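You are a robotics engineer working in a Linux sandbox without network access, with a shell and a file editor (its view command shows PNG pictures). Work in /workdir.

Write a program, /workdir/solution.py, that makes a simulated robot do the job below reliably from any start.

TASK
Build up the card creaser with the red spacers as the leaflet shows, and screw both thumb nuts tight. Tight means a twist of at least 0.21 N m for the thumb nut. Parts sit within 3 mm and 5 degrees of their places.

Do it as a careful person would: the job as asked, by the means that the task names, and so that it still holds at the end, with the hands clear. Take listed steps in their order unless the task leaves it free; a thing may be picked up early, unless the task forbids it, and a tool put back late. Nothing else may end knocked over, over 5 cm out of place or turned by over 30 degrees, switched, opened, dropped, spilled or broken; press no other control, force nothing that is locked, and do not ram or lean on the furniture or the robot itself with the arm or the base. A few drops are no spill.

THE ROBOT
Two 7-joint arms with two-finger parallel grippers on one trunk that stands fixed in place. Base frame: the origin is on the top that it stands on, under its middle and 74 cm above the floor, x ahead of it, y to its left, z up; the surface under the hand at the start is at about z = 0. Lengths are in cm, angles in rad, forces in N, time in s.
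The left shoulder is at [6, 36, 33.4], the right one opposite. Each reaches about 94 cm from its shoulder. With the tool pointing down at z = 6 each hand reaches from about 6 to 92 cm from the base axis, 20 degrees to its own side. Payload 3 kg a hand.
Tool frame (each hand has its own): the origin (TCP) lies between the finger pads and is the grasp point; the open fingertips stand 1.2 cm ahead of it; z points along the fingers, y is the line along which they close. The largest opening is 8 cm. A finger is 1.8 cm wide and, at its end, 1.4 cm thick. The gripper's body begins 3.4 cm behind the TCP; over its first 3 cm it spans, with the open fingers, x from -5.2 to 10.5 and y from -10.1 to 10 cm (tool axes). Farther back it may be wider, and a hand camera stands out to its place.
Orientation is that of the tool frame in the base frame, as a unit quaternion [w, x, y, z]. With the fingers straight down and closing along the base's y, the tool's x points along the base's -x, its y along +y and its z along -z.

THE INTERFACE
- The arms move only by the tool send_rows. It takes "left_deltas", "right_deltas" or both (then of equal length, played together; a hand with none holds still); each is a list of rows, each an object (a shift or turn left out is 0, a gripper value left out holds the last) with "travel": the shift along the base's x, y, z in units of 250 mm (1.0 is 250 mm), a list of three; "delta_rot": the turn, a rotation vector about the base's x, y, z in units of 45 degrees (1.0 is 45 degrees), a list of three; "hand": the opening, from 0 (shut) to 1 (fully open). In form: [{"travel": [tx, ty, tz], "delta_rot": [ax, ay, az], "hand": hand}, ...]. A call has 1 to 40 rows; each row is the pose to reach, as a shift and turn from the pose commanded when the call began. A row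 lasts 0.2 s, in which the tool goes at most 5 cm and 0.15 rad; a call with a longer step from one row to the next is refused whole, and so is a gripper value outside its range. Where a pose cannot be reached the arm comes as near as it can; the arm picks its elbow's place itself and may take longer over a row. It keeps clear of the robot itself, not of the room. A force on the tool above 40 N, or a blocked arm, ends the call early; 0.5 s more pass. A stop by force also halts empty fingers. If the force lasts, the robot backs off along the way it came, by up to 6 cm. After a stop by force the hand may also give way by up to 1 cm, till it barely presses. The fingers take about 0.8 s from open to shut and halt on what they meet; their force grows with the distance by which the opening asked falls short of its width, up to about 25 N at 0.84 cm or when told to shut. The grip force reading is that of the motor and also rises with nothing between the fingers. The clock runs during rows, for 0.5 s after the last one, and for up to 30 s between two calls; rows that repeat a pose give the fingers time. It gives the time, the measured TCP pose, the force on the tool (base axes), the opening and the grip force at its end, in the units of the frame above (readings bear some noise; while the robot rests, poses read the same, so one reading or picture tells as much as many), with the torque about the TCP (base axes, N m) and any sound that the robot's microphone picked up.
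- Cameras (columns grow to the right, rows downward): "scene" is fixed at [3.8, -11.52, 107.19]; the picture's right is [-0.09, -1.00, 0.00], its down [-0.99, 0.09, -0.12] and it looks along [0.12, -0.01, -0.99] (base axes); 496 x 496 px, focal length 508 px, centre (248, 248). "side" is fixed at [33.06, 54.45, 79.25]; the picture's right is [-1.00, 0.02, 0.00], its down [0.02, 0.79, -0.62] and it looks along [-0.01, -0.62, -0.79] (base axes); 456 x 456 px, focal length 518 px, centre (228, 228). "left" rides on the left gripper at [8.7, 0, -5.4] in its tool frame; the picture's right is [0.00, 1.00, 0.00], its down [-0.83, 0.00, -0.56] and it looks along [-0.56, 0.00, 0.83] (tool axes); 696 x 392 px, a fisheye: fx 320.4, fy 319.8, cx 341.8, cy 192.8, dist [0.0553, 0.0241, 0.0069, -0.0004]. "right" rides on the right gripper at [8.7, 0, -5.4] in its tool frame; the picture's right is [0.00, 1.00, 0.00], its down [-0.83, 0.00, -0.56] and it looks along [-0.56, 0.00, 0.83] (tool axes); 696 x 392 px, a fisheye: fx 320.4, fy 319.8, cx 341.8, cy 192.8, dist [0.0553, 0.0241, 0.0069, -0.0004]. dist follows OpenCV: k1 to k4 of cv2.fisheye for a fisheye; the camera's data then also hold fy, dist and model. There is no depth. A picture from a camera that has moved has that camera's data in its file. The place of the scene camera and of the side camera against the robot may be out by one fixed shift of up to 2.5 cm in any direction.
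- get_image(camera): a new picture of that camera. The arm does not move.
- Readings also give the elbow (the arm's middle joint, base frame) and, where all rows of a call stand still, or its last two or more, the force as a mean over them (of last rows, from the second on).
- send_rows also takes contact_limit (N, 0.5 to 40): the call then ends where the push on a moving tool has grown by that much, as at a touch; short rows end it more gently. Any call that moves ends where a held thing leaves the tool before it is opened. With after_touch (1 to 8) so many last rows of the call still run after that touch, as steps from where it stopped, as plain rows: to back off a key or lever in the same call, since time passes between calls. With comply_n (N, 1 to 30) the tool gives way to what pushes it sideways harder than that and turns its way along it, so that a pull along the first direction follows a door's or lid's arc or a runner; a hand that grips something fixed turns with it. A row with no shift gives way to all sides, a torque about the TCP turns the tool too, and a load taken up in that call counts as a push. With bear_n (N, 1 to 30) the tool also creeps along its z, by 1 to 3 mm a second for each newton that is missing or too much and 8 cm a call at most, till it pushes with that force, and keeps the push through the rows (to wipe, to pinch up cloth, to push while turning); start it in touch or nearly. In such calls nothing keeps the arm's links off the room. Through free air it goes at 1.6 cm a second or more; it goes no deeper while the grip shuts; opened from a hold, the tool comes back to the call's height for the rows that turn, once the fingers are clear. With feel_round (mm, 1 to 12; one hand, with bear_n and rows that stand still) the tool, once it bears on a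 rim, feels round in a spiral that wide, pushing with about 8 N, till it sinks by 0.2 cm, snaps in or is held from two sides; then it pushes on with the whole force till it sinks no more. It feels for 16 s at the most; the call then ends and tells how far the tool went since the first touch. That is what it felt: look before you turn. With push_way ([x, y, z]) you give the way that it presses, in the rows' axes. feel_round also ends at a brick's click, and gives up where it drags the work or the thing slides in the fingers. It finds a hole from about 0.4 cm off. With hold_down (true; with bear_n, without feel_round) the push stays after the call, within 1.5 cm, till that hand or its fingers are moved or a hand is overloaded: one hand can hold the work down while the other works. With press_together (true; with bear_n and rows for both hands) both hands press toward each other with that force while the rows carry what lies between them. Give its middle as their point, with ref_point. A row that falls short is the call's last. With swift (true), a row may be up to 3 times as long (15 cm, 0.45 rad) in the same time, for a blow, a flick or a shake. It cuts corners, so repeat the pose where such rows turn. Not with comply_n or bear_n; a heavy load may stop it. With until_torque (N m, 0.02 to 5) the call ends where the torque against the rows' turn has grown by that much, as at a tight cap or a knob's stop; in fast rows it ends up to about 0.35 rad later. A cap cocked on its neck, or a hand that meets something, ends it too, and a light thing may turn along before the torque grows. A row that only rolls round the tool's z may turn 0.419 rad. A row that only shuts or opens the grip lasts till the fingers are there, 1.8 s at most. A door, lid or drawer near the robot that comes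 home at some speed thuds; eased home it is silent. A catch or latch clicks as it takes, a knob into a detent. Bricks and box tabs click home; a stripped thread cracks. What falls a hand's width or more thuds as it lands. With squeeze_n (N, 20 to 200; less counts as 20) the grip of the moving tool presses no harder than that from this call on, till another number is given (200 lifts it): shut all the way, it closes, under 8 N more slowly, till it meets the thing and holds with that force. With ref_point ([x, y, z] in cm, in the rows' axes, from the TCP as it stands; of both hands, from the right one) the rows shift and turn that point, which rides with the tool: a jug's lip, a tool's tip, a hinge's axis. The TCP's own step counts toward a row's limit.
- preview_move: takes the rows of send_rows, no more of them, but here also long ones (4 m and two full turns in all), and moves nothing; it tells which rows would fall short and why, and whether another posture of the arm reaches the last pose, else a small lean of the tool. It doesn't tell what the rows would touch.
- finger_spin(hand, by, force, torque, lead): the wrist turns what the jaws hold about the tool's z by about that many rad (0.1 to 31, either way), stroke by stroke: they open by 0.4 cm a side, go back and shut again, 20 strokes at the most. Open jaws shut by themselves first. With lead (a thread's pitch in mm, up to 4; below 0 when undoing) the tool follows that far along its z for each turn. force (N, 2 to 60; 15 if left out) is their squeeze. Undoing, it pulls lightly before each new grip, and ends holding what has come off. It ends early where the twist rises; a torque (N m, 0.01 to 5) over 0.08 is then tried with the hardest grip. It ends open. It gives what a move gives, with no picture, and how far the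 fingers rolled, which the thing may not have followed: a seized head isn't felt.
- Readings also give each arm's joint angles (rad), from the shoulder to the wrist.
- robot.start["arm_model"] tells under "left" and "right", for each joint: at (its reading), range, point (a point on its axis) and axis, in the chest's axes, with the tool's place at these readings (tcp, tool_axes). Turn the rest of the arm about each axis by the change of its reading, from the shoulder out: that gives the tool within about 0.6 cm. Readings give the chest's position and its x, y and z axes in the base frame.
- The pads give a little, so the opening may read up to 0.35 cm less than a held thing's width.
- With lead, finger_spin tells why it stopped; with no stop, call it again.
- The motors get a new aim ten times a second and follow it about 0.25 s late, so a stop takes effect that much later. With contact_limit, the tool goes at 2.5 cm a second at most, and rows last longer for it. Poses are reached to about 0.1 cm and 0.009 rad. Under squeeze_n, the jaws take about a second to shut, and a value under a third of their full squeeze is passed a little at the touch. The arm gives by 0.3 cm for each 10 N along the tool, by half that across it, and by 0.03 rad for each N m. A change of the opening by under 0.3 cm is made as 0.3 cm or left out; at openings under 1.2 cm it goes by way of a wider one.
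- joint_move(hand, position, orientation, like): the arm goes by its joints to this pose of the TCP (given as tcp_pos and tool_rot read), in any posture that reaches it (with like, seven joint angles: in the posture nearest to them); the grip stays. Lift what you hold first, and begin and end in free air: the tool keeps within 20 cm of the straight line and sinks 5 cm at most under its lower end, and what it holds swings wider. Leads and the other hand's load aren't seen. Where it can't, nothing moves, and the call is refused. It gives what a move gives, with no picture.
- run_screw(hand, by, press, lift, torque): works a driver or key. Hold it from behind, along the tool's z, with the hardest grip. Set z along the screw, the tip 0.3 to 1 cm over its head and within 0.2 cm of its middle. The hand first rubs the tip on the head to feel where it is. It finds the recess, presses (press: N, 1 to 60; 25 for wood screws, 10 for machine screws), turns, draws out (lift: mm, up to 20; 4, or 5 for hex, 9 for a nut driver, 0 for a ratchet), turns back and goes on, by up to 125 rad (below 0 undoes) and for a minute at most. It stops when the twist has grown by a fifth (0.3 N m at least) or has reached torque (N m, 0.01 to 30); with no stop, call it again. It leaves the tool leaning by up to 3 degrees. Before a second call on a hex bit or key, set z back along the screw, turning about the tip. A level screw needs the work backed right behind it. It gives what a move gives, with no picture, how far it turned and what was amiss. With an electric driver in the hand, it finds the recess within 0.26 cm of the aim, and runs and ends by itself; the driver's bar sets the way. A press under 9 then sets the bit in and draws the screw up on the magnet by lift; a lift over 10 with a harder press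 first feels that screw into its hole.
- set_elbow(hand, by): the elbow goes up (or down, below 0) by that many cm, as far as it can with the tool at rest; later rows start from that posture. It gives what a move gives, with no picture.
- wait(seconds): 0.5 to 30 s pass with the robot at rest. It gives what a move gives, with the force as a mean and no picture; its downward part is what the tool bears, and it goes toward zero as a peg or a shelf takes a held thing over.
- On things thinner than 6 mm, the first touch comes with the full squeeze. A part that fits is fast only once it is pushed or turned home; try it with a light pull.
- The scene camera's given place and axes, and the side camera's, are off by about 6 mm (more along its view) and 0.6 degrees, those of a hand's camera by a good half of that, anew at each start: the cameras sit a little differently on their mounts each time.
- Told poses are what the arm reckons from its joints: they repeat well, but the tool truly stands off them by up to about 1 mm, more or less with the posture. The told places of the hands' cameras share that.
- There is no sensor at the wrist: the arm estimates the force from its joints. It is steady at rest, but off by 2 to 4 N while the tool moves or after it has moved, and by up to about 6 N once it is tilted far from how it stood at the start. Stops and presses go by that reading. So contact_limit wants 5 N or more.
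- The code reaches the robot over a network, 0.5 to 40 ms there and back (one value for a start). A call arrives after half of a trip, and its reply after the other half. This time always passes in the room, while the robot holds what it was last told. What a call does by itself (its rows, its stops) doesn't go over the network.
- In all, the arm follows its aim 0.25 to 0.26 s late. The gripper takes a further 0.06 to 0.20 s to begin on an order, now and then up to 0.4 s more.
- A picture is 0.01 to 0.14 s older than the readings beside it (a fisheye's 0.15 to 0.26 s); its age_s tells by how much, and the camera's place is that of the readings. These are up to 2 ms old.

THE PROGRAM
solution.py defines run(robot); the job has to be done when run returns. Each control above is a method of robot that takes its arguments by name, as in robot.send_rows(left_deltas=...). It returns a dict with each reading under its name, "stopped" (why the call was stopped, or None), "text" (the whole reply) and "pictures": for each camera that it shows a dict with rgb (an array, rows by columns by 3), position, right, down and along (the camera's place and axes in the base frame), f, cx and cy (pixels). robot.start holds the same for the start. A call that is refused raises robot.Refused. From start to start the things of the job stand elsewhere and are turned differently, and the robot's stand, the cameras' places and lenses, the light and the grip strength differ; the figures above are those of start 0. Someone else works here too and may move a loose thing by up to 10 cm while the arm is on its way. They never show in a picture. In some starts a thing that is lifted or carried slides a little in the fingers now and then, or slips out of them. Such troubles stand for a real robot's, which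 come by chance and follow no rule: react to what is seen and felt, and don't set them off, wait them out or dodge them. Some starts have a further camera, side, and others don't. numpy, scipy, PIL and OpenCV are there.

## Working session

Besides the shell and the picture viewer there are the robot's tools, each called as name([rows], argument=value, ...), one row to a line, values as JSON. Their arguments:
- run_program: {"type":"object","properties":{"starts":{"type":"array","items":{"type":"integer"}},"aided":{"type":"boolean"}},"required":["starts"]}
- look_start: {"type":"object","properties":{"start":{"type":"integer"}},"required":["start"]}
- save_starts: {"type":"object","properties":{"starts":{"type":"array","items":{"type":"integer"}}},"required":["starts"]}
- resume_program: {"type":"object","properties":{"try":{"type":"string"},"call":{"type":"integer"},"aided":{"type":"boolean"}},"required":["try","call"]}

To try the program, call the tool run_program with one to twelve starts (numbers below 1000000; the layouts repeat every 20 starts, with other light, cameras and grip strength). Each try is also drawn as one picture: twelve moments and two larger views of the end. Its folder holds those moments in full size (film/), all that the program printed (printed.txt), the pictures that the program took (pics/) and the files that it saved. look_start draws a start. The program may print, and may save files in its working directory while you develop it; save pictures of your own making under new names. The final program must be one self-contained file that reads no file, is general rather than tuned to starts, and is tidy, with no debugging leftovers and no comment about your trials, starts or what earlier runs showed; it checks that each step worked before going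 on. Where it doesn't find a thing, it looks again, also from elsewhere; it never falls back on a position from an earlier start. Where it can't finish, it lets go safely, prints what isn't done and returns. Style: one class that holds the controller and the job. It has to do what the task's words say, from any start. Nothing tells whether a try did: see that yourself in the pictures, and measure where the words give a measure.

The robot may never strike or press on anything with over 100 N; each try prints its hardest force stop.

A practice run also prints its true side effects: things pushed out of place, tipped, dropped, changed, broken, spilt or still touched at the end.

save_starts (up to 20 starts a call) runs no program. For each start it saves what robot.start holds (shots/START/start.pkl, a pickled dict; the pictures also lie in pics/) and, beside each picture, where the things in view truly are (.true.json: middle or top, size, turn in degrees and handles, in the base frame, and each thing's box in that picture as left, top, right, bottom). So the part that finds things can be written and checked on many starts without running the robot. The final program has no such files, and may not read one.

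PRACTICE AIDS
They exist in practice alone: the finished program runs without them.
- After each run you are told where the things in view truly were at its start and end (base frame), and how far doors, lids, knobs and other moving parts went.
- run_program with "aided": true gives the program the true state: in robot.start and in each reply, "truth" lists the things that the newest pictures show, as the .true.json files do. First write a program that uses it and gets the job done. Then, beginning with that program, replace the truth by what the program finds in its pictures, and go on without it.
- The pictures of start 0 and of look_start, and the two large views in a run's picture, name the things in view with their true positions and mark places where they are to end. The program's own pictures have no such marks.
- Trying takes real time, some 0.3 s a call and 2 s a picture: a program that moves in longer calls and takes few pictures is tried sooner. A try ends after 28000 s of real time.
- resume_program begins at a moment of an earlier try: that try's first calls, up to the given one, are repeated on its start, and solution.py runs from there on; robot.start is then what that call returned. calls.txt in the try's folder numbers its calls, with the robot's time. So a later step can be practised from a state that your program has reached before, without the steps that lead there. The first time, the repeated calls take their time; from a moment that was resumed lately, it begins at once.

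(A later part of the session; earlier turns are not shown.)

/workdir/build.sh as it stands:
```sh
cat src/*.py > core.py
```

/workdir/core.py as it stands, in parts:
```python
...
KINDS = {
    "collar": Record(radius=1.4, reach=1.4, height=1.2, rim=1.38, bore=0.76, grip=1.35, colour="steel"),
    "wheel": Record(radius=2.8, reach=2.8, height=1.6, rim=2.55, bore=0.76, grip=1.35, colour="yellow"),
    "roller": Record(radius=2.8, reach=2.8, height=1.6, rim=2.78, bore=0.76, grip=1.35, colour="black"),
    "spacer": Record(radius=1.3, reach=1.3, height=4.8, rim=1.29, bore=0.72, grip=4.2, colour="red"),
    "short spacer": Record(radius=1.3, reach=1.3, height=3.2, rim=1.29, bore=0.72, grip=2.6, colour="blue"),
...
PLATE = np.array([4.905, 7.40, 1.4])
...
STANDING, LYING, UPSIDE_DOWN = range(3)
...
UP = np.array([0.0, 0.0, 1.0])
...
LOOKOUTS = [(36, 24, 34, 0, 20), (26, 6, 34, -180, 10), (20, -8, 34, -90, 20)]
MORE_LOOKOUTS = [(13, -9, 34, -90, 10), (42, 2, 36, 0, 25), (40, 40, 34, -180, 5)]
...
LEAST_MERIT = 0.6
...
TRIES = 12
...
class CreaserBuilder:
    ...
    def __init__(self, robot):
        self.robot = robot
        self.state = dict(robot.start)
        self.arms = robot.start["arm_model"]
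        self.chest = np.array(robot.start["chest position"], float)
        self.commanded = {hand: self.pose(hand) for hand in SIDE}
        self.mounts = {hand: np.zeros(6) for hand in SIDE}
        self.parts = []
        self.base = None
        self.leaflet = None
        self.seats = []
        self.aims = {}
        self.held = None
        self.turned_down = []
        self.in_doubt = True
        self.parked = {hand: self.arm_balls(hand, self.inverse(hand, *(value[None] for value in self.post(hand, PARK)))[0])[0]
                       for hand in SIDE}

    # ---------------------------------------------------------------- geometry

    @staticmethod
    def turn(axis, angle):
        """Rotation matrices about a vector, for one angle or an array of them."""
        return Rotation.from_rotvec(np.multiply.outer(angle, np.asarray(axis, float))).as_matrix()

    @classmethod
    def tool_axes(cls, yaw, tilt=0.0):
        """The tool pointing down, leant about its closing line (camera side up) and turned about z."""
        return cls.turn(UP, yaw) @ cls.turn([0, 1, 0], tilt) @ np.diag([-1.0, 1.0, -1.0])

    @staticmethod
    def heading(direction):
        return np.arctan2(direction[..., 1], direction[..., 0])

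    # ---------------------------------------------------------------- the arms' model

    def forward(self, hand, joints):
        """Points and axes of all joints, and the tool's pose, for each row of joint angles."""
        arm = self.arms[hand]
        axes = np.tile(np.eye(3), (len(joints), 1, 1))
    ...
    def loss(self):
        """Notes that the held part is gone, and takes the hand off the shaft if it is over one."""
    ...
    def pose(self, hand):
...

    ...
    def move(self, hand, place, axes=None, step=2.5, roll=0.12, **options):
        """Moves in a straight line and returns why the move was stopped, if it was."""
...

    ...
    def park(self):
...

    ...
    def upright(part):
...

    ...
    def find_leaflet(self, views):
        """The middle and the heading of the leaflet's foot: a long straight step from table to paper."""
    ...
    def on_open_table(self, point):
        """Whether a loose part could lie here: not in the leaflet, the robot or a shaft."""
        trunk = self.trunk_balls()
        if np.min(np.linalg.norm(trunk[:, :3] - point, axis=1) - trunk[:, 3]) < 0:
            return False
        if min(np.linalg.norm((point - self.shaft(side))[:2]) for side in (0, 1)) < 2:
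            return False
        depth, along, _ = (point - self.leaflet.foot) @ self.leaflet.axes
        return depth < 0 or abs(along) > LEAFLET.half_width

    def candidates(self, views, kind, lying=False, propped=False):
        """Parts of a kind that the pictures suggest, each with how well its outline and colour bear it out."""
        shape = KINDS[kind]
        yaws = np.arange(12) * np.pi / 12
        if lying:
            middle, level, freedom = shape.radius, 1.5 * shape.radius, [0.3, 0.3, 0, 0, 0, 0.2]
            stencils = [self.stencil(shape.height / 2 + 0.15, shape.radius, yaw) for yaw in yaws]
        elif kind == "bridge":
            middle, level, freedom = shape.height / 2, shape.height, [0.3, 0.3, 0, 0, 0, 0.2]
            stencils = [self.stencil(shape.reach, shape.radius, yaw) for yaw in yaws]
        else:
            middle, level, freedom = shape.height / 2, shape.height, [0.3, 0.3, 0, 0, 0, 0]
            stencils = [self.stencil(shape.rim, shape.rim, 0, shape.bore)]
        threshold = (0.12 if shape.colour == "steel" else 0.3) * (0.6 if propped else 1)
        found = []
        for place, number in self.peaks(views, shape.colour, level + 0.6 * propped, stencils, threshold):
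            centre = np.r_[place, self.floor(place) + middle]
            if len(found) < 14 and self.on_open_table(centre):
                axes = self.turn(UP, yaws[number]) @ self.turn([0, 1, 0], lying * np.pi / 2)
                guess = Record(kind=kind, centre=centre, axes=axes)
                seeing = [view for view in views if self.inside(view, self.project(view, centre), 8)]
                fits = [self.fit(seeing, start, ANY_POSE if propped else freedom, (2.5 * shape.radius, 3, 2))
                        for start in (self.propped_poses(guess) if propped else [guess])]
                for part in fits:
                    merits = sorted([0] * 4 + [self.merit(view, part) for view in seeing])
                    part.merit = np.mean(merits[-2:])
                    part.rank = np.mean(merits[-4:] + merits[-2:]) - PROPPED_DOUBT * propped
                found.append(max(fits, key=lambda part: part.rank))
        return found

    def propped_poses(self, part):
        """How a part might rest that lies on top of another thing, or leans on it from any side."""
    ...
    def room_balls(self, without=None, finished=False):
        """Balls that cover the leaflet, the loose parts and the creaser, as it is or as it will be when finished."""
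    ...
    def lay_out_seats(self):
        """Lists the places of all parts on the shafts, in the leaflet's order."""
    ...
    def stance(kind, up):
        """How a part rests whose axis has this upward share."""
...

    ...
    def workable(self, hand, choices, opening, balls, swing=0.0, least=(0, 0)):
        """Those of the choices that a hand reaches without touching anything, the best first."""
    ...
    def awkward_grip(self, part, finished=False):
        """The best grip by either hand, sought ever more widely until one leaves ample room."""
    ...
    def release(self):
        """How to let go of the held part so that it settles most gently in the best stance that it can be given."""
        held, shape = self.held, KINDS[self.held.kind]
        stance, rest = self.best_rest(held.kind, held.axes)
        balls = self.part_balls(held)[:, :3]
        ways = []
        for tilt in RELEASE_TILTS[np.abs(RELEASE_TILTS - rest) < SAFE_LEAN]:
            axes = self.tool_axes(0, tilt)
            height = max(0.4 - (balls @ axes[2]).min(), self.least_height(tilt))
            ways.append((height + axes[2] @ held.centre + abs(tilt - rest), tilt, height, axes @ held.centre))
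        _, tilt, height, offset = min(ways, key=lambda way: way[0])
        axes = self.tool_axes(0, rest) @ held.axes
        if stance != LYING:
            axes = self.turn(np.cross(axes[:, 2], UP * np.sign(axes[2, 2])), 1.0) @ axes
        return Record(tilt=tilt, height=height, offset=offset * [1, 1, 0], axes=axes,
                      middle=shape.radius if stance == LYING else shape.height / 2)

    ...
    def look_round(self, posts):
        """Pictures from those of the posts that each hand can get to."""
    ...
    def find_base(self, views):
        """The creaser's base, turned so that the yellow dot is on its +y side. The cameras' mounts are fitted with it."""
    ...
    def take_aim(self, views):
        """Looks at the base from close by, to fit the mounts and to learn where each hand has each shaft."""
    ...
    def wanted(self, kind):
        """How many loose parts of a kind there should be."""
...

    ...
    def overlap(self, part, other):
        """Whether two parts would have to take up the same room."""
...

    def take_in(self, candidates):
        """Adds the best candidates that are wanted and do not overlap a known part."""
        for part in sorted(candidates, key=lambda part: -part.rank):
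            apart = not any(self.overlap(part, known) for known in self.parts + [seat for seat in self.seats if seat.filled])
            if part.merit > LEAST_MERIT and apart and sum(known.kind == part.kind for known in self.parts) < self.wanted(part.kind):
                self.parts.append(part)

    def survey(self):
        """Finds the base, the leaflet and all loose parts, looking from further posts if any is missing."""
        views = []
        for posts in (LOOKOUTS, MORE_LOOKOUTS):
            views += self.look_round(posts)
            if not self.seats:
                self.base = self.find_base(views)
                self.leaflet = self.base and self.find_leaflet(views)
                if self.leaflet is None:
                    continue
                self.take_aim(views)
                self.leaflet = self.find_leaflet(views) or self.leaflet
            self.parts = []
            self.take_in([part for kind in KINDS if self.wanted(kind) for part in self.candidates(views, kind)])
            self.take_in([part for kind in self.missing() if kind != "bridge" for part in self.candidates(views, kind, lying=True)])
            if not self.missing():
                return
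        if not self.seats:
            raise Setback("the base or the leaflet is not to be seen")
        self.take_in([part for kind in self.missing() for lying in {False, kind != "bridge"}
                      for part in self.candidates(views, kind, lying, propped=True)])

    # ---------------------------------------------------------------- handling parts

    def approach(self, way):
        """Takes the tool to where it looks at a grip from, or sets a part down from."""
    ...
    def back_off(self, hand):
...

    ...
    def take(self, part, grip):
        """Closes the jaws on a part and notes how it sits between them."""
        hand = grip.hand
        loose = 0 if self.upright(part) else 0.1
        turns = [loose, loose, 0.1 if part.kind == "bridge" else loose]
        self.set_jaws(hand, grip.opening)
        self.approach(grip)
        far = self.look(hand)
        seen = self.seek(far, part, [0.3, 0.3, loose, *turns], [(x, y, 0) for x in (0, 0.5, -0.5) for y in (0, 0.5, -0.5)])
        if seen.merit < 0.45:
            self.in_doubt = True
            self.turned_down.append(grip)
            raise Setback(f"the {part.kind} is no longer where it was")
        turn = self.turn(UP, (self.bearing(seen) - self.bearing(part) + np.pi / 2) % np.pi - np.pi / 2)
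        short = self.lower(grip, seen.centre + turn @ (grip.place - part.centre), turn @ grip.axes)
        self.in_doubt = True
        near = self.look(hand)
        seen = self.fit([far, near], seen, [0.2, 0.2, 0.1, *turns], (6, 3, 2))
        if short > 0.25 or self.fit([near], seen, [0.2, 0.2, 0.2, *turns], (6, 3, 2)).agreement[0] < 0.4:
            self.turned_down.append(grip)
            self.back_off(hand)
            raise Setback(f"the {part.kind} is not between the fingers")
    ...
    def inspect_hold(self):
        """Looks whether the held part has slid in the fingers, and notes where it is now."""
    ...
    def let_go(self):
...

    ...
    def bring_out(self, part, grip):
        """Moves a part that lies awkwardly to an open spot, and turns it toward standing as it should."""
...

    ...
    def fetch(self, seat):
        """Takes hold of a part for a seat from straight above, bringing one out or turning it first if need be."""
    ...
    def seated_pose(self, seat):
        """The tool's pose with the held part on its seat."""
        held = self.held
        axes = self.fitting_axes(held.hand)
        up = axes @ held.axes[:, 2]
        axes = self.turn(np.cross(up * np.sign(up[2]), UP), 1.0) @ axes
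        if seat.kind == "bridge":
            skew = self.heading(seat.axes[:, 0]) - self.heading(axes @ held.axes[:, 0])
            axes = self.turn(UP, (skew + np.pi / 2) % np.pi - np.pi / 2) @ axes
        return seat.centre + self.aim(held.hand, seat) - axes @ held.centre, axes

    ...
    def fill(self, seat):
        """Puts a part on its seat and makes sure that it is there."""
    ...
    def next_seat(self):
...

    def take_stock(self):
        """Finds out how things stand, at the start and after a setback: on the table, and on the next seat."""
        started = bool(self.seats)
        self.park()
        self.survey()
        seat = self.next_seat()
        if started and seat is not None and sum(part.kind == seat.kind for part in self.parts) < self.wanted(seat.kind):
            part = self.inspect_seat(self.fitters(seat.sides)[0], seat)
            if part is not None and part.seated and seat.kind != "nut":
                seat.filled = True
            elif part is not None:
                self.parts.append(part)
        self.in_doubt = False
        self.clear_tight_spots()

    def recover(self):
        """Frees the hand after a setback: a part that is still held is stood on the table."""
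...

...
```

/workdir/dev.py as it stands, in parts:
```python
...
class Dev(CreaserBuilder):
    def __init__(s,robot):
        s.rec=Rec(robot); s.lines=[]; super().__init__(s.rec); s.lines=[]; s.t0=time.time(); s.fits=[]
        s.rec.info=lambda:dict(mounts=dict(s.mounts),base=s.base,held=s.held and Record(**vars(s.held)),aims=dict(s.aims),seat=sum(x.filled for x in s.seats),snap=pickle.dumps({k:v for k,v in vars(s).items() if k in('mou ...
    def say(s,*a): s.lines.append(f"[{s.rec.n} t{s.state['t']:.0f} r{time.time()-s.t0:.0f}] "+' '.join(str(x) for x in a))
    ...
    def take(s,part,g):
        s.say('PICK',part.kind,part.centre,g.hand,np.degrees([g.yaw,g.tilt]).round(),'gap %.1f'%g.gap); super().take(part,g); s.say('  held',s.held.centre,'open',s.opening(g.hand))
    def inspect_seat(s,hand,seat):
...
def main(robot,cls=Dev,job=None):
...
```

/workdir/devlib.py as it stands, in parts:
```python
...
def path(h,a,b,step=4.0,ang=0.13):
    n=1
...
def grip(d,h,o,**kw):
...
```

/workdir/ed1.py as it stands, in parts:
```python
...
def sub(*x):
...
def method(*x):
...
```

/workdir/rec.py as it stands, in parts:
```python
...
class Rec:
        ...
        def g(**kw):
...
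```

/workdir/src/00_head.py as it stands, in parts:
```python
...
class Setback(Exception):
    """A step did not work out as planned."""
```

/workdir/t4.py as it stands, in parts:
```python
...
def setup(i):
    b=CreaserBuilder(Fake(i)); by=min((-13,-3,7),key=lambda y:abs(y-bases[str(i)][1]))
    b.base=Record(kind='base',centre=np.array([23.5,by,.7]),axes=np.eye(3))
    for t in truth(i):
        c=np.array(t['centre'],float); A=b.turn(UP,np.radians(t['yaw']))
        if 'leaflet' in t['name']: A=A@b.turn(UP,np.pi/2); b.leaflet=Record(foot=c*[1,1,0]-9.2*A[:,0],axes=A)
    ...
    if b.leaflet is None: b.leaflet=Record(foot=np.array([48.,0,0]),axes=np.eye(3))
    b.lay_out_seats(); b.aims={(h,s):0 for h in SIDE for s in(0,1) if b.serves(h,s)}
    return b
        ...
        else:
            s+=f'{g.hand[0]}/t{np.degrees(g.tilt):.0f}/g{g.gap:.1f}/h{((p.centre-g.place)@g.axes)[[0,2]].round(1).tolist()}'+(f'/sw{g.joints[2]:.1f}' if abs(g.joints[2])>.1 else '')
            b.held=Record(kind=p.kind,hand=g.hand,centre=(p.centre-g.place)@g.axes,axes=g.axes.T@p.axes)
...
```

```bash
cd /workdir; export OMP_NUM_THREADS=1; cat > ed10.py <<'E'
from ed1 import *
method('take_in','''
    def take_in(self, candidates):
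        """Keeps the best candidates that are wanted and do not overlap; one that proved a phantom before counts less."""
        for part in candidates:
            part.rank -= 0.1 * sum(np.linalg.norm(part.centre - place) < 0.6 for place in self.phantoms)
        self.parts = []
        for part in sorted(candidates, key=lambda part: -part.rank):
            known = self.parts + [seat for seat in self.seats if seat.filled]
            if (part.merit > LEAST_MERIT and self.count(part.kind) < self.wanted(part.kind)
                    and not any(self.overlap(part, other) for other in known)):
                self.parts.append(part)
''')
method('missing','''
    def count(self, kind):
        return sum(part.kind == kind for part in self.parts)

    def missing(self):
        return {kind for kind in KINDS if kind != "short spacer" and self.count(kind) < self.wanted(kind)}
''')
method('survey','''
    def survey(self):
        """Finds the base, the leaflet and all loose parts, looking from further posts if any is missing."""
        views, fallen = [], {self.last_kind}
        for posts in (LOOKOUTS, MORE_LOOKOUTS):
            views += self.look_round(posts)
            if not self.seats:
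                self.base = self.find_base(views)
                self.leaflet = self.base and self.find_leaflet(views)
                if self.leaflet is None:
                    continue
                self.take_aim(views)
                self.leaflet = self.find_leaflet(views) or self.leaflet
            self.take_in([part for kind, lying, propped in product(KINDS, (False, True), (False, True))
                          if self.wanted(kind) and (kind in fallen or not (lying or propped))
                          and not (lying and kind == "bridge")
                          for part in self.candidates(views, kind, lying, propped)])
            if not self.missing() and self.setbacks < 2:
                return
            fallen |= self.missing()
        if not self.seats:
            raise Setback("the base or the leaflet is not to be seen")
''')
sub('''sum(part.kind == seat.kind for part in self.parts) < self.wanted(seat.kind):
            part = self.inspect_seat''','''seat.kind in self.missing():
            part = self.inspect_seat''')
sub('''        self.turned_down = []
        self.in_doubt = True
''','''        self.last_kind = None
        self.turned_down = []
        self.phantoms = []
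        self.in_doubt = True
        self.setbacks = 0
''')
sub('''        hand = grip.hand
        loose =''','''        hand, self.last_kind = grip.hand, part.kind
        loose =''')
sub('''            self.turned_down.append(grip)
            raise Setback(f"the {part.kind} is no longer where it was")''','''            self.turned_down.append(grip)
            self.phantoms.append(part.centre)
            raise Setback(f"the {part.kind} is no longer where it was")''')
sub('return depth < 0 or abs(along)','return depth < -0.8 or abs(along)')
sub('''                found.append(max(fits, key=lambda part: part.rank))
''','''                found.append(max(fits, key=lambda part: part.rank))
                if self.upright(found[-1]):
                    found[-1].axes = self.levelled(found[-1].axes)
''')
sub('''    @classmethod
    def bearing(''','''    @classmethod
    def levelled(cls, axes):
        """Axes that nearly stand on an end, set plumb."""
        return cls.turn(np.cross(axes[:, 2], UP * np.sign(axes[2, 2])), 1.0) @ axes

    @classmethod
    def bearing(''')
sub('''        if stance != LYING:
            axes = self.turn(np.cross(axes[:, 2], UP * np.sign(axes[2, 2])), 1.0) @ axes
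''','''        if stance != LYING:
            axes = self.levelled(axes)
''')
sub('''        up = axes @ held.axes[:, 2]
        axes = self.turn(np.cross(up * np.sign(up[2]), UP), 1.0) @ axes
''','''        axes = self.levelled(axes @ held.axes) @ held.axes.T
''')
method('build','''
    def withdraw(self):
        """Leaves the hands empty and clear. A part for which there is no free spot is let go just over the table."""
        try:
            self.recover()
        except Setback:
            if self.held is not None:
                hand = self.held.hand
                with suppress(Setback):
                    self.move(hand, self.pose(hand)[0] * [1, 1, 0], step=0.5, contact_limit=8)
                    self.let_go()
                    self.back_off(hand)
        with suppress(Setback):
            self.park()

    def build(self):
        while self.setbacks < TRIES and not (self.seats and self.seats[-1].filled):
            try:
                self.recover()
                if self.in_doubt:
                    self.take_stock()
                self.fill(self.next_seat())
                self.setbacks = 0
            except Setback as setback:
                print(f"Setback: {setback}.")
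                self.setbacks += 1
        self.withdraw()
        undone = [seat.kind for seat in self.seats if not seat.filled]
        if undone or not self.seats:
            print("Not done:", ", ".join(undone) or "anything")
        else:
            print("The creaser is built and both nuts are tight.")
''')
sub("A part for which there is no free spot is let go just over the table.","A part without a free spot is lowered where it is and let go.")
E
python ed10.py; sh build.sh; sed -i 's/def set_down(s): super().set_down(); s.say(.  SETDOWN.,s.parts\[-1\].centre)/def set_down(s): super().set_down(); s.say("  SETDOWN",s.parts[-1].centre,"up",s.parts[-1].axes[2,2].round(2))/' dev.py
python - <<'E'
s=open('dev.py').read()
s=s.replace("'gap %.1f'%g.gap)","'gap %.1f guard %.1f'%(g.gap,g.guard),'up',part.axes[2,2].round(2))").replace("'in_doubt','commanded')","'in_doubt','commanded','phantoms','last_kind','setbacks')")
open('dev.py','w').write(s)
s=open('t4.py').read()
s=s.replace("    b.lay_out_seats()","    b.granted=lambda g:g.guard>.35; b.lay_out_seats()").replace("/g{g.gap:.1f}","/g{g.gap:.1f}/u{g.guard:.1f}")
open('t4.py','w').write(s)
E
(python t4.py 0 1 2 3 4 5 6 7 8 9 > o1.txt 2>&1 & python t4.py 10 11 12 13 14 15 16 17 18 19 > o2.txt 2>&1; wait); cat o1.txt o2.txt | cut -c1-400
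```

```text
0 14 -3.0 l0l1r0r1 spacer[30, -46]r/t35/g3.8/u10.2/h[-1.0, 1.5] collar[10, -24]?r/t48/g0.1/u0.4/h[-0.3, 1.2] collar[16, 1]R?l/t12/g0.5/u0.9/h[-0.2, 0.9] 5s
1 14 7.0 l1r0r1 wheel[7, 12]r/t24/g1.8/u1.8/h[-0.3, 0.7] collar[31, 38]l/t35/g2.3/u9.7/h[-0.6, 0.9] 4s
2 14 -3.0 l0l1r0r1 wheel[25, 36]l/t35/g1.6/u2.8/h[-0.5, 0.7] collar[11, 10]r/t24/g1.0/u1.4/h[-0.4, 0.9] collar[14, 26]?l/t48/g0.4/u0.5/h[-0.8, 0.7] collar[36, -42]r/t24/g2.8/u14.4/h[-0.4, 0.9] 5s
3 14 7.0 l1r0r1 wheel[8, 13]r/t24/g1.4/u1.4/h[-0.3, 0.7] bridge[42, 2]r/t24/g1.0/uinf/h[2.3, 2.2] collar[13, 6]?r/t0/g1.1/u1.1/h[0.0, 0.8]/sw1.0 nut[29, -2]Rr/t-10/g0.6/u14.4/h[0.1, 0.8] 5s
4 14 -13.0 l0l1 wheel[23, 27]r/t35/g2.9/u3.3/h[-0.5, 0.7] spacer[33, -43]r/t35/g4.3/u13.3/h[-1.0, 1.5] roller[17, -29]?r/t45/g0.8/u0.8/h[-0.3, 1.3] 5s
5 13 -3.0 l0l1r0r1 spacer[22, -29]l/t45/g1.5/u1.6/h[-1.3, 1.3] 6s
6 14 -3.0 l0l1r0r1 wheel[10, 1]!NONE nut[36, -44]r/t24/g4.4/u14.8/h[-0.3, 0.7] 4s
7 14 -3.0 l0l1r0r1 wheel[8, 23]l/t48/g0.7/u0.7/h[-0.3, 0.9] roller[11, 0]!r/t51/g0.0/u0.5/h[-0.6, 1.1] nut[15, -25]r/t45/g1.0/u1.0/h[-0.6, 0.6] 7s
8 14 -13.0 l0l1 bridge[20, -33]r/t40/g1.0/u1.7/h[0.4, 1.8] 3s
9 13 -3.0 l0l1r0r1 collar[14, 3]R?l/t0/g1.3/u1.3/h[0.0, 0.8] nut[22, -28]l/t45/g1.8/u1.8/h[-0.6, 0.6] 3s
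10 14 7.0 l1r0r1 wheel[16, 21]?r/t-5/g0.9/u2.6/h[0.5, 0.6] spacer[24, 33]r/t45/g1.9/u1.9/h[-1.3, 1.3] collar[32, 38]l/t35/g1.7/u9.0/h[-0.6, 0.9] 7s
11 14 -3.0 l0l1r0r1 wheel[6, 14]r/t45/g1.0/u1.0/h[-0.6, 0.6] bridge[10, -13]l/t24/g1.8/u2.2/h[-3.2, -0.2] collar[11, 2]?r/t45/g0.4/u0.4/h[-0.7, 0.7]/sw0.5 collar[13, -5]R?r/t-10/g1.0/u2.0/h[0.2, 0.9] 8s
12 14 -3.0 l0l1r0r1 collar[19, -38]r/t48/g1.4/u1.4/h[-0.3, 1.2] nut[12, 3]r/t-14/g0.7/u1.3/h[-0.2, 1.1] 5s
13 14 7.0 l1r0r1 wheel[33, 45]l/t24/g4.8/u10.5/h[-0.3, 0.7] spacer[16, 30]l/t60/g1.2/u1.2/h[-1.2, 1.5] bridge[31, 0]?l/t0/g0.4/uinf/h[3.0, 0.8]/sw0.5 collar[17, -30]?r/t48/g0.2/u0.5/h[-0.6, 1.2] collar[27, 27]r/t24/g2.3/u4.6/h[-0.4, 0.9] 5s
14 14 -13.0 l0l1 roller[24, -35]l/t35/g1.3/u1.3/h[-0.5, 0.7] bridge[34, -45]r/t35/g1.7/u11.2/h[-0.7, 0.9] collar[21, -27]l/t40/g0.8/u1.9/h[-0.8, 1.0] collar[34, -37]r/t24/g1.6/u11.7/h[-0.4, 0.9] 16s
15 14 -3.0 l0l1r0r1 wheel[20, 39]l/t45/g1.4/u1.4/h[-0.6, 0.6] bridge[14, 3]?r/t35/g0.3/u2.6/h[1.8, 2.7] 3s
16 13 -3.0 l0l1r0r1 spacer[20, 26]r/t45/g2.1/u2.1/h[-1.3, 1.3] bridge[9, -12]l/t8/g0.8/u1.0/h[2.8, 1.4] collar[11, 22]r/t-20/g0.7/u0.7/h[0.3, 0.9] 1s
17 14 -3.0 l0l1r0r1 roller[35, -47]r/t24/g4.5/u14.0/h[-0.3, 0.7] bridge[8, 10]l/t-20/g0.5/u0.5/h[3.2, -0.0] nut[4, -11]l/t24/g1.1/u1.5/h[-0.3, 0.7] nut[42, -12]r/t24/g0.6/uinf/h[-0.3, 0.7] 2s
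18 13 -13.0 l0l1 roller[26, -28]l/t24/g2.0/u4.6/h[-0.3, 0.7] collar[3, -19]l/t-21/g0.6/u0.6/h[-0.1, 1.1] nut[10, -12]l/t-10/g0.7/u2.1/h[0.1, 0.8] 7s
19 14 7.0 l1r0r1 wheel[14, 9]r/t16/g0.6/u0.6/h[0.2, 0.8] spacer[20, 39]l/t45/g1.2/u1.2/h[-1.3, 1.3] collar[4, 22]l/t45/g0.9/u1.1/h[-0.7, 0.7] nut[14, -1]Rl/t45/g1.0/u1.3/h[-0.6, 0.6] 4s
```

```bash
cd /workdir; cat > exp9.py <<'E'
from dev import *
import zlib
class T(Dev):
    def look(s,hand):
        v=super().look(hand); s.rec.tag=inspect.stack()[1].function; v.tag=s.rec.tag; s.rec.log[-1]=(v.tag,*s.rec.log[-1][1:]); return v
    def true(s,name,P,h):
        r=s.robot.get_image(camera=h); L=[t for t in r['truth'] if name in t['name']]
        t=min(L,key=lambda t:np.linalg.norm(np.array(t['centre'])-P),default=None); return t and (t['centre'],t['tilt'])
    def set_down(s):
        h=s.held.hand; super().set_down(); p=s.parts[-1]; s.say('   TRUE',s.true(p.kind,p.centre,h))
def retry(b,f):
    b.setbacks=0
    while b.setbacks<5:
        try:
            b.recover()
            if b.in_doubt: b.take_stock()
            return f()
        except Setback as e: b.say('>>>',e); print(e); b.setbacks+=1
    raise KeyboardInterrupt
def job(b):
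    r=np.random.default_rng(zlib.crc32(b.robot.start['pictures']['scene']['rgb'].tobytes()))
    b.clear_tight_spots=lambda:None
    seat=lambda k:[s for s in b.seats if s.kind==k][0]
    try:
        retry(b,lambda:0)
        for rep in range(3):
            def f():
                b.fetch(seat('nut')); b.back_off(b.held.hand); b.set_down()
            def only(k):
                P=[p for p in b.parts if p.kind==k]; return P
            retry(b,f); b.say('FLIP'); p=b.parts[-1]; p.axes=p.axes*[1,-1,-1]
            def g():
                for _ in range(4):
                    L=[p for p in b.parts if p.kind=='nut' and b.stance('nut',p.axes[2,2])!=STANDING]
                    if not L: return
                    grip=b.awkward_grip(L[0])
                    if grip is None: raise Setback('none')
                    b.bring_out(L[0],grip)
            retry(b,g)
        for rep in range(3):
            retry(b,lambda:b.fetch(seat('spacer'))); h=b.held.hand; b.back_off(h); b.inspect_hold()
            for _ in range(60):
                side=r.choice([-1,1]); tilt=np.radians(50)
                if r.random()<.5: P=b.base.centre[:2]+[PLATE[0]+1.5,r.uniform(-4,4)]; yaw=side*np.pi/2
                else:
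                    o=r.choice([p for p in b.parts if p.kind!='short spacer']); a=r.uniform(0,7); P=o.centre[:2]+(KINDS[o.kind].reach+1.5)*np.array([np.cos(a),np.sin(a)]); yaw=a+side*np.pi/2
                    if P[0]<14: continue
                W=[w for w in b.workable(h,[(np.r_[P,4.3]+[np.cos(yaw),np.sin(yaw),0],yaw,tilt)],3.6,b.room_balls()) if w.gap>.3]
                if W: break
            w=W[0]; b.approach(w); b.move(h,w.place,step=.5,contact_limit=8); b.loss(); b.back_off(h); b.say('DROP',b.true('long',w.place,h))
            def g():
                for _ in range(4):
                    L=[p for p in b.parts if p.kind=='spacer' and b.stance('spacer',p.axes[2,2])!=STANDING]
                    if not L: return
                    grip=b.awkward_grip(L[0])
                    if grip is None: b.in_doubt=True; raise Setback('none')
                    b.bring_out(L[0],grip)
            retry(b,g)
    except KeyboardInterrupt: b.say('GAVE UP')
E
cat > solution.py <<'E'
import sys; sys.path.insert(0,'/workdir')
import dev,exp9
def run(robot): dev.main(robot,exp9.T,exp9.job)
E
```

```text
(no output)
```

run_program(starts=[1,5,8,9], aided=true)

```text
start 1: the program ran to its end; ended at 247 s after 193 calls; force stops 0; side effects: crease nut is still touched; picture: runs/031_start1/film.png
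truly, at the start (base frame, cm): steel collar middle [31.4, 37.9, 0.6], turned 99.0 degrees; creasing wheel middle [6.8, 12.4, 0.8], turned -142.0 degrees; long spacer middle [26.6, 27.3, 2.4], turned -90.0 degrees; creasing wheel middle [44.9, 43.7, 0.8], turned -177.0 degrees; steel collar middle [30.4, 21.7, 0.6], turned 65.0 degrees; steel collar middle [11.8, -18.0, 0.6], turned 159.0 degrees; rubber roller middle [32.6, -29.4, 0.8], turned -173.0 degrees; long spacer middle [24.4, -14.2, 2.4], turned 86.0 degrees; rubber roller middle [37.4, -0.4, 0.8], turned -109.0 degrees; steel collar middle [37.6, 25.9, 0.6], turned -167.0 degrees; shaft bridge middle [38.6, 12.1, 0.5], turned 113.0 degrees; thumb nut middle [47.0, 26.4, 0.9], turned 103.0 degrees; thumb nut middle [21.3, -8.1, 0.9], turned -55.0 degrees; creaser leaflet middle [58.4, -3.3, 13.3], turned -87.0 degrees; short spacer middle [25.0, 39.0, 1.6], turned -90.0 degrees
truly, at the end (base frame, cm): steel collar middle [31.4, 37.9, 0.6], turned 99.0 degrees; creasing wheel middle [6.8, 12.4, 0.8], turned -142.0 degrees; long spacer middle [26.6, 27.3, 2.4], turned -90.0 degrees; creasing wheel middle [44.9, 43.7, 0.8], turned -177.0 degrees; steel collar middle [30.4, 21.7, 0.6], turned 65.0 degrees; steel collar middle [11.8, -18.0, 0.6], turned 159.0 degrees; rubber roller middle [32.6, -29.4, 0.8], turned -173.0 degrees; long spacer middle [24.4, -14.2, 2.4], turned 86.0 degrees; rubber roller middle [37.4, -0.4, 0.8], turned -109.0 degrees; steel collar middle [37.6, 25.9, 0.6], turned -167.0 degrees; shaft bridge middle [38.6, 12.1, 0.5], turned 113.0 degrees; thumb nut middle [33.8, -7.1, 7.5], turned 119.0 degrees; thumb nut middle [39.5, -14.9, 0.9], turned -102.0 degrees; short spacer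 middle [25.0, -25.0, 1.6], turned -90.0 degrees; creaser leaflet middle [58.4, -3.3, 13.3], turned -87.0 degrees
there is no free spot for the nut
there is no free spot for the nut
there is no free spot for the nut
there is no free spot for the nut
there is no free spot for the nut
real 205 s

start 5: the program ran to its end; ended at 697 s after 499 calls; force stops 0; side effects: none; picture: runs/031_start5/film.png
truly, at the start (base frame, cm): steel collar middle [29.7, 8.5, 0.6], turned -47.0 degrees; creasing wheel middle [11.3, 5.5, 0.8], turned 179.0 degrees; long spacer middle [38.8, 28.8, 2.4], turned 48.0 degrees; creasing wheel middle [32.1, 31.4, 0.8], turned 177.0 degrees; steel collar middle [32.8, 3.1, 0.6], turned 173.0 degrees; steel collar middle [23.8, -20.5, 0.6], turned -41.0 degrees; rubber roller middle [32.3, -29.3, 0.8], turned -72.0 degrees; long spacer middle [22.2, -29.2, 2.4], turned 98.0 degrees; rubber roller middle [47.4, -32.4, 0.8], turned 121.0 degrees; steel collar middle [30.5, -5.3, 0.6], turned -132.0 degrees; shaft bridge middle [33.2, -16.5, 0.5], turned -75.0 degrees; thumb nut middle [41.9, -2.0, 0.9], turned -176.0 degrees; thumb nut middle [15.0, -19.7, 0.9], turned 105.0 degrees; creaser leaflet middle [57.2, 1.2, 13.3], turned -87.0 degrees
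truly, at the end (base frame, cm): steel collar middle [29.7, 8.5, 0.6], turned -48.0 degrees; creasing wheel middle [11.3, 5.5, 0.8], turned 179.0 degrees; long spacer middle [32.6, 5.9, 1.3], turned -71.0 degrees; creasing wheel middle [32.1, 31.4, 0.8], turned 177.0 degrees; steel collar middle [32.8, 3.1, 0.6], turned 173.0 degrees; steel collar middle [23.8, -20.5, 0.6], turned -41.0 degrees; rubber roller middle [32.3, -29.3, 0.8], turned -72.0 degrees; long spacer middle [22.2, -29.2, 2.4], turned 98.0 degrees; rubber roller middle [47.4, -32.4, 0.8], turned 121.0 degrees; steel collar middle [30.5, -5.3, 0.6], turned -132.0 degrees; shaft bridge middle [33.2, -16.5, 0.5], turned -75.0 degrees; thumb nut middle [37.5, -5.8, 0.9], turned -105.0 degrees; thumb nut middle [15.0, -19.7, 0.9], turned 105.0 degrees; creaser leaflet middle [57.2, 1.2, 13.3], turned -87.0 degrees; short spacer middle [25.0, 29.0, 1.6], turned -90.0 degrees
the nut is no longer where it was
the nut is no longer where it was
the spacer is no longer where it was
 recent call last):
  File "/workdir/dev.py", line 44, in main
    try: job(b) if job else b.build()
         ~~~^^^
  File "/workdir/exp9.py", line 41, in job
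    retry(b,lambda:b.fetch(seat('spacer'))); h=b.held.hand; b.back_off(h); b.inspect_hold()
                                                            ~~~~~~~~~~^^^
  File "/workdir/core.py", line 1110, in back_off
    self.move(hand, place - APPROACH * axes[:, 2], step=1.5)
    ~~~~~~~~~^^^^^^^^^^^^^^^^^^^^^^^^^^^^^^^^^^^^^^^^^^^^^^^
  File "/workdir/core.py", line 292, in move
    stopped = self.call("send_rows", **{hand + "_deltas": rows}, **options)["stopped"]
              ~~~~~~~~~^^^^^^^^^^^^^^^^^^^^^^^^^^^^^^^^^^^^^^^^^^^^^^^^^^^^
  File "/workdir/dev.py", line 16, in call
    r=super().call(control,**k)
  File "/workdir/core.py", line 258, in call
    raise self.loss()
core.Setback: the spacer slipped out of the fingers

real 581 s

start 8: the program ran to its end; ended at 132 s after 102 calls; force stops 0; side effects: crease nut is still touched; picture: runs/031_start8/film.png
truly, at the start (base frame, cm): steel collar middle [38.4, -1.4, 0.6], turned 107.0 degrees; creasing wheel middle [23.3, 11.3, 0.8], turned 1.0 degrees; long spacer middle [33.6, 17.5, 2.4], turned 90.0 degrees; creasing wheel middle [11.3, -13.0, 0.8], turned -83.0 degrees; steel collar middle [32.1, -10.9, 0.6], turned -82.0 degrees; steel collar middle [23.1, 1.5, 0.6], turned 34.0 degrees; rubber roller middle [42.4, -43.4, 0.8], turned -173.0 degrees; long spacer middle [32.8, -36.9, 2.4], turned 96.0 degrees; rubber roller middle [32.3, -28.1, 0.8], turned -15.0 degrees; steel collar middle [32.4, -0.2, 0.6], turned -161.0 degrees; shaft bridge middle [20.5, -33.4, 0.5], turned -169.0 degrees; thumb nut middle [44.9, 17.6, 0.9], turned 16.0 degrees; thumb nut middle [16.5, 4.1, 0.9], turned -50.0 degrees; creaser leaflet middle [57.6, -14.5, 13.3], turned -91.0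 degrees; short spacer middle [25.0, -45.0, 1.6], turned -90.0 degrees
truly, at the end (base frame, cm): steel collar middle [38.4, -1.4, 0.6], turned 107.0 degrees; creasing wheel middle [23.3, 11.3, 0.8], turned 1.0 degrees; long spacer middle [33.6, 17.5, 2.4], turned 90.0 degrees; creasing wheel middle [11.3, -13.0, 0.8], turned -83.0 degrees; steel collar middle [32.1, -10.9, 0.6], turned -82.0 degrees; steel collar middle [23.1, 1.5, 0.6], turned 34.0 degrees; rubber roller middle [42.4, -43.4, 0.8], turned -173.0 degrees; long spacer middle [32.8, -36.9, 2.4], turned 96.0 degrees; rubber roller middle [32.3, -28.1, 0.8], turned -15.0 degrees; steel collar middle [32.4, -0.2, 0.6], turned -161.0 degrees; shaft bridge middle [20.5, -33.4, 0.5], turned -169.0 degrees; thumb nut middle [44.9, 17.6, 0.9], turned 16.0 degrees; thumb nut middle [35.5, 7.8, 7.5], turned 131.0 degrees; short spacer middle [25.0, 19.0, 1.6], turned -90.0 degrees; creaser leaflet middle [57.6, -14.5, 13.3], turned -91.0 degrees
there is no free spot for the nut
there is no free spot for the nut
there is no free spot for the nut
there is no free spot for the nut
there is no free spot for the nut
real 115 s

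start 9: the program ran to its end; ended at 812 s after 598 calls; force stops 0; side effects: none; picture: runs/031_start9/film.png
truly, at the start (base frame, cm): steel collar middle [29.9, -17.4, 0.6], turned -40.0 degrees; creasing wheel middle [19.9, 17.5, 0.8], turned -87.0 degrees; long spacer middle [20.9, 9.7, 2.4], turned -143.0 degrees; creasing wheel middle [45.8, 32.0, 0.8], turned -175.0 degrees; steel collar middle [32.6, 10.4, 0.6], turned -128.0 degrees; steel collar middle [35.0, -9.1, 0.6], turned 79.0 degrees; rubber roller middle [37.1, -31.5, 0.8], turned 13.0 degrees; long spacer middle [49.6, -32.9, 2.4], turned -20.0 degrees; rubber roller middle [13.2, -16.4, 0.8], turned 96.0 degrees; steel collar middle [14.3, 2.6, 0.6], turned 81.0 degrees; shaft bridge middle [40.4, 21.1, 0.5], turned -135.0 degrees; thumb nut middle [21.5, -28.5, 0.9], turned 68.0 degrees; thumb nut middle [40.9, -18.2, 0.9], turned 103.0 degrees; creaser leaflet middle [57.0, -5.6, 13.3], turned -92.0 degrees
truly, at the end (base frame, cm): steel collar middle [29.9, -17.4, 0.6], turned -40.0 degrees; creasing wheel middle [19.9, 17.5, 0.8], turned -87.0 degrees; long spacer middle [30.5, 16.6, 2.4], turned -180.0 degrees; creasing wheel middle [45.8, 32.0, 0.8], turned -175.0 degrees; steel collar middle [32.6, 10.4, 0.6], turned -128.0 degrees; steel collar middle [35.0, -9.1, 0.6], turned 79.0 degrees; rubber roller middle [37.1, -31.5, 0.8], turned 13.0 degrees; long spacer middle [49.6, -32.9, 2.4], turned -20.0 degrees; rubber roller middle [13.2, -16.4, 0.8], turned 96.0 degrees; steel collar middle [14.3, 2.6, 0.6], turned 81.0 degrees; shaft bridge middle [40.4, 21.1, 0.5], turned -135.0 degrees; thumb nut middle [21.5, -28.5, 0.9], turned 68.0 degrees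; thumb nut middle [37.4, 3.3, 0.9], turned 25.0 degrees; short spacer middle [25.0, 29.0, 1.6], turned -90.0 degrees; creaser leaflet middle [57.0, -5.6, 13.3], turned -92.0 degrees
real 689 s
```

```bash
cd /workdir; for s in 1 8 5 9; do echo == $s; grep -E "PICK|SETDOWN|TRUE|>>>|FLIP|DROP|held|STOP|SOUND" runs/031_start$s/trace.txt | sed -E 's/^\[([0-9]+) t[0-9]+ r[0-9]+\] +/\1 /' | cut -c1-110 | grep -v "no free" | tr '\n' '|' | sed 's/|\([0-9]* \(PICK\|FLIP\|DROP\)\)/\n\1/g' | sed -E 's/ +/ /g'; echo; done
```

```text
== 1
62 PICK nut [21.29 -8.08 0.9 ] right [75. 0.] gap 1.3 guard 4.5 up 1.0|76 held [0. 0.01 0.84] open 2.7|82 send_rows STOP stopped in row 18 (right hand): the force on the tool changed by as mu [31.47 -7.08 2.6 ] [|84 SETDOWN [31.5 -6.99 0.9 ] up 1.0|85 TRUE ([31.5, -7.0, 0.9], 0)
85 FLIP
85 PICK nut [31.5 -6.99 0.9 ] left [180. -20.] gap 2.0 guard inf up -1.0|99 held [0.21 0.02 0.83] open 2.66|111 SETDOWN [ 39.5 -16.99 1.4 ] up -0.0|112 TRUE ([39.2, -17.6, 1.4], 90)
112 PICK nut [ 39.5 -16.99 1.4 ] left [240. -20.] gap 1.0 guard inf up -0.0|127 held [0.37 0.02 0.7 ] open 2.65|139 SETDOWN [ 39.5 -14.99 0.9 ] up 1.0|140 TRUE ([39.5, -14.9, 0.9], 180)
140 PICK nut [46.82 26.38 0.9 ] right [75. 0.] gap 2.1 guard inf up 1.0|156 held [-0.06 -0.02 0.98] open 2.74|167 SETDOWN [31.5 -6.99 0.9 ] up 1.0|168 TRUE ([31.5, -7.1, 0.9], 0)
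168 FLIP
168 PICK nut [31.5 -6.99 0.9 ] left [180. -20.] gap 2.0 guard inf up -1.0|182 held [0.24 0.01 0.8 ] open 2.74|
== 8
57 PICK nut [16.46 4.09 0.9 ] left [240. 0.] gap 2.9 guard 3.5 up 1.0|68 held [0.06 0.01 0.74] open 2.67|76 SETDOWN [33.45 8.98 0.9 ] up 1.0|77 TRUE ([33.5, 9.1, 0.9], 0)
77 FLIP
77 PICK nut [33.45 8.98 0.9 ] right [150. -20.] gap 1.7 guard inf up -1.0|91 held [0.28 0.03 0.7 ] open 2.67|
== 5
67 PICK nut [41.8 -2.05 0.9 ] right [15. 0.] gap 2.4 guard inf up 1.0|74 >>> the nut is no longer where it was
96 PICK nut [41.19 3.83 0.9 ] left [345. 0.] gap 2.3 guard inf up 1.0|110 held [-0. 0.01 0.72] open 2.71|118 SETDOWN [39.46 6.98 0.9 ] up 1.0|119 TRUE ([39.4, 7.0, 0.9], 0)
119 FLIP
119 PICK nut [39.46 6.98 0.9 ] left [315. -20.] gap 1.7 guard inf up -1.0|130 held [0.32 0.02 0.7 ] open 2.67|143 SETDOWN [37.46 -7.02 1.4 ] up -0.0|144 TRUE ([38.0, -7.6, 1.4], 90)
144 PICK nut [37.46 -7.02 1.4 ] left [270. -20.] gap 1.1 guard inf up -0.0|158 held [0.11 0.02 0.34] open 2.64|169 SETDOWN [39.46 -5.02 0.9 ] up 1.0|170 TRUE ([39.3, -5.0, 0.9], 180)
170 PICK nut [39.46 -5.02 0.9 ] right [30. 0.] gap 3.0 guard inf up 1.0|185 held [-0.02 -0.02 0.85] open 2.64|193 SETDOWN [39.46 -5.02 0.9 ] up 1.0|194 TRUE ([39.5, -5.0, 0.9], 180)
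194 FLIP
194 PICK nut [39.46 -5.02 0.9 ] left [240. 45.] gap 0.6 guard inf up -1.0|209 held [-0.55 -0.02 0.65] open 2.66|221 SETDOWN [37.46 -7.02 1.4 ] up 0.0|222 TRUE ([37.4, -6.7, 1.4], 90)
222 PICK nut [37.46 -7.02 1.4 ] left [-90. 45.] gap 1.1 guard inf up 0.0|236 held [-0.5 0.01 0.53] open 2.66|247 SETDOWN [37.46 -7.02 0.9 ] up 1.0|248 TRUE ([37.3, -5.6, 0.9], 0)
248 PICK nut [37.46 -7.02 0.9 ] left [270. 0.] gap 1.7 guard inf up 1.0|253 >>> the nut is no longer where it was
276 PICK nut [37.26 -5.56 0.9 ] right [75. 0.] gap 1.7 guard inf up 1.0|290 held [-0.01 0. 0.84] open 2.68|298 SETDOWN [39.46 -5.02 0.9 ] up 1.0|299 TRUE ([39.5, -5.0, 0.9], 0)
299 FLIP
299 PICK nut [39.46 -5.02 0.9 ] left [240. 45.] gap 0.6 guard inf up -1.0|314 held [-0.56 -0.01 0.56] open 2.68|326 SETDOWN [37.46 -7.02 1.4 ] up 0.0|327 TRUE ([37.7, -6.2, 1.4], 90)
327 PICK nut [37.46 -7.02 1.4 ] left [-90. 45.] gap 1.1 guard inf up 0.0|341 held [-0.41 0.01 0.45] open 2.68|352 SETDOWN [37.46 -7.02 0.9 ] up 1.0|353 TRUE ([37.5, -5.8, 0.9], 180)
353 PICK spacer [38.73 28.82 2.4 ] right [105. 0.] gap 2.9 guard 13.8 up 1.0|370 held [-0.06 -0.03 1.88] open 2.52
378 DROP ([30.1, 0.8, 1.3], 90)
400 PICK spacer [30.05 0.8 1.3 ] right [178. -10.] gap 0.4 guard 18.2 up 0.0|412 held [ 0.12 -0.05 0.41] open 4.79|423 SETDOWN [39.46 6.98 1.3 ] up -0.02|424 TRUE ([39.1, 6.9, 1.3], 90)
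424 PICK spacer [39.46 6.98 1.3 ] left [-59. -20.] gap 0.9 guard inf up -0.02|439 held [-0.96 0. 0.68] open 2.48|452 SETDOWN [37.46 10.98 2.4 ] up -1.0|453 TRUE ([37.3, 9.7, 2.4], 180)
453 PICK spacer [37.46 10.98 2.4 ] right [90. 0.] gap 2.0 guard inf up -1.0|461 >>> the spacer is no longer where it was
483 PICK spacer [37.27 9.7 2.4 ] left [285. 0.] gap 2.1 guard inf up 1.0|497 held [-0.03 -0. 1.8 ] open 2.5| retry(b,lambda:b.fetch(seat('spacer'))); h=b.held.hand; b.back_off(h); b.inspect_hold()|
== 9
67 PICK nut [ 40.9 -18.12 0.9 ] right [15. 0.] gap 2.5 guard inf up 1.0|78 held [0.02 0.03 0.81] open 2.73|86 SETDOWN [ 39.52 -16.94 0.9 ] up 1.0|87 TRUE ([39.5, -17.0, 0.9], 0)
87 FLIP
87 PICK nut [ 39.52 -16.94 0.9 ] right [ 45. -20.] gap 1.5 guard inf up -1.0|100 held [0.26 0.02 0.77] open 2.66|116 SETDOWN [37.52 3.06 1.4 ] up 0.0|117 TRUE ([38.1, 2.2, 1.4], 90)
117 PICK nut [37.52 3.06 1.4 ] left [270. -20.] gap 1.5 guard inf up 0.0|132 held [0.33 0.03 0.81] open 2.64|143 SETDOWN [37.52 5.06 0.9 ] up 1.0|144 TRUE ([37.5, 5.2, 0.9], 180)
144 PICK nut [37.52 5.06 0.9 ] right [90. 0.] gap 1.6 guard inf up 1.0|160 held [-0.02 -0.01 0.81] open 2.66|168 SETDOWN [39.52 5.06 0.9 ] up 1.0|169 TRUE ([39.4, 5.0, 0.9], 180)
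169 FLIP
169 PICK nut [39.52 5.06 0.9 ] right [ 60. -20.] gap 1.1 guard inf up -1.0|181 held [0.26 0.01 0.74] open 2.66|192 SETDOWN [37.52 3.06 1.4 ] up 0.0|193 TRUE ([37.4, 2.7, 1.4], 90)
193 PICK nut [37.52 3.06 1.4 ] left [270. -20.] gap 1.5 guard inf up 0.0|208 held [0.41 0.02 0.68] open 2.64|222 SETDOWN [37.52 3.06 0.9 ] up 1.0|223 TRUE ([37.7, 3.7, 0.9], 0)
223 PICK nut [37.52 3.06 0.9 ] right [90. 0.] gap 1.6 guard inf up 1.0|239 held [-0.07 -0.01 0.87] open 2.66|247 SETDOWN [37.52 3.06 0.9 ] up 1.0|248 TRUE ([37.5, 3.0, 0.9], 0)
248 FLIP
248 PICK nut [37.52 3.06 0.9 ] left [270. -20.] gap 1.2 guard inf up -1.0|263 held [0.26 0.04 0.71] open 2.66|274 SETDOWN [37.52 3.06 1.4 ] up 0.0|275 TRUE ([37.4, 2.4, 1.4], 90)
275 PICK nut [37.52 3.06 1.4 ] left [270. -20.] gap 1.5 guard inf up 0.0|289 held [0.34 0.03 0.78] open 2.64|302 SETDOWN [37.52 3.06 0.9 ] up 1.0|303 TRUE ([37.4, 3.3, 0.9], 180)
303 PICK spacer [20.96 9.73 2.4 ] right [135. 0.] gap 2.0 guard 4.9 up 1.0|318 held [ 0.01 -0.02 1.85] open 2.52
330 DROP ([31.2, -6.7, 1.3], 90)
353 PICK spacer [31.22 -6.66 1.3 ] left [184. 0.] gap 1.2 guard inf up 0.0|367 held [0.02 0.01 0.14] open 4.78|377 SETDOWN [ 37.52 -16.94 1.3 ] up 0.01|378 TRUE ([37.9, -17.1, 1.3], 90)
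378 PICK spacer [ 37.52 -16.94 1.3 ] right [ 60. -20.] gap 1.7 guard inf up 0.01|393 held [-1.07 0.01 0.74] open 2.46|404 SETDOWN [ 39.52 -16.94 2.4 ] up 1.0|405 TRUE ([39.1, -17.8, 2.4], 180)
405 PICK spacer [ 39.52 -16.94 2.4 ] left [225. 0.] gap 1.7 guard inf up 1.0|421 held [-0.11 0.03 1.87] open 2.53
433 DROP ([30.2, 1.1, 1.3], 90)
456 PICK spacer [30.19 1.15 1.3 ] right [179. -10.] gap 0.8 guard inf up 0.0|468 held [ 0.18 -0.03 0.35] open 4.79|476 send_rows STOP stopped in row 18 (right hand): the force on the tool changed by as mu [ 39.69 -15. 1.6|478 SETDOWN [ 39.52 -14.94 1.3 ] up -0.0|479 TRUE ([39.2, -14.7, 1.3], 90)
479 PICK spacer [ 39.52 -14.94 1.3 ] right [ 62. -20.] gap 0.9 guard inf up -0.0|492 held [-1.02 0.01 0.68] open 2.48|501 send_rows STOP stopped in row 18 (right hand): the force on the tool changed by as mu [ 39.52 -16.91 3.8|503 SETDOWN [ 39.52 -16.94 2.4 ] up 1.0|504 TRUE ([39.0, -17.9, 2.4], 180)
504 PICK spacer [ 39.52 -16.94 2.4 ] left [225. 0.] gap 1.7 guard inf up 1.0|520 held [-0.01 0.02 1.82] open 2.53
532 DROP ([30.6, 1.5, 1.3], 90)
555 PICK spacer [30.59 1.58 1.3 ] right [178. -10.] gap 1.3 guard inf up 0.0|567 held [-0.01 -0.05 0.45] open 4.79|577 SETDOWN [29.52 19.06 1.3 ] up 0.0|578 TRUE ([29.3, 18.9, 1.3], 90)
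578 PICK spacer [29.52 19.06 1.3 ] right [150. -20.] gap 1.5 guard 16.7 up 0.0|589 held [-0.9 -0.02 0.86] open 2.51|597 SETDOWN [29.52 17.06 2.4 ] up 1.0|598 TRUE ([30.5, 16.6, 2.4], 180)|
```

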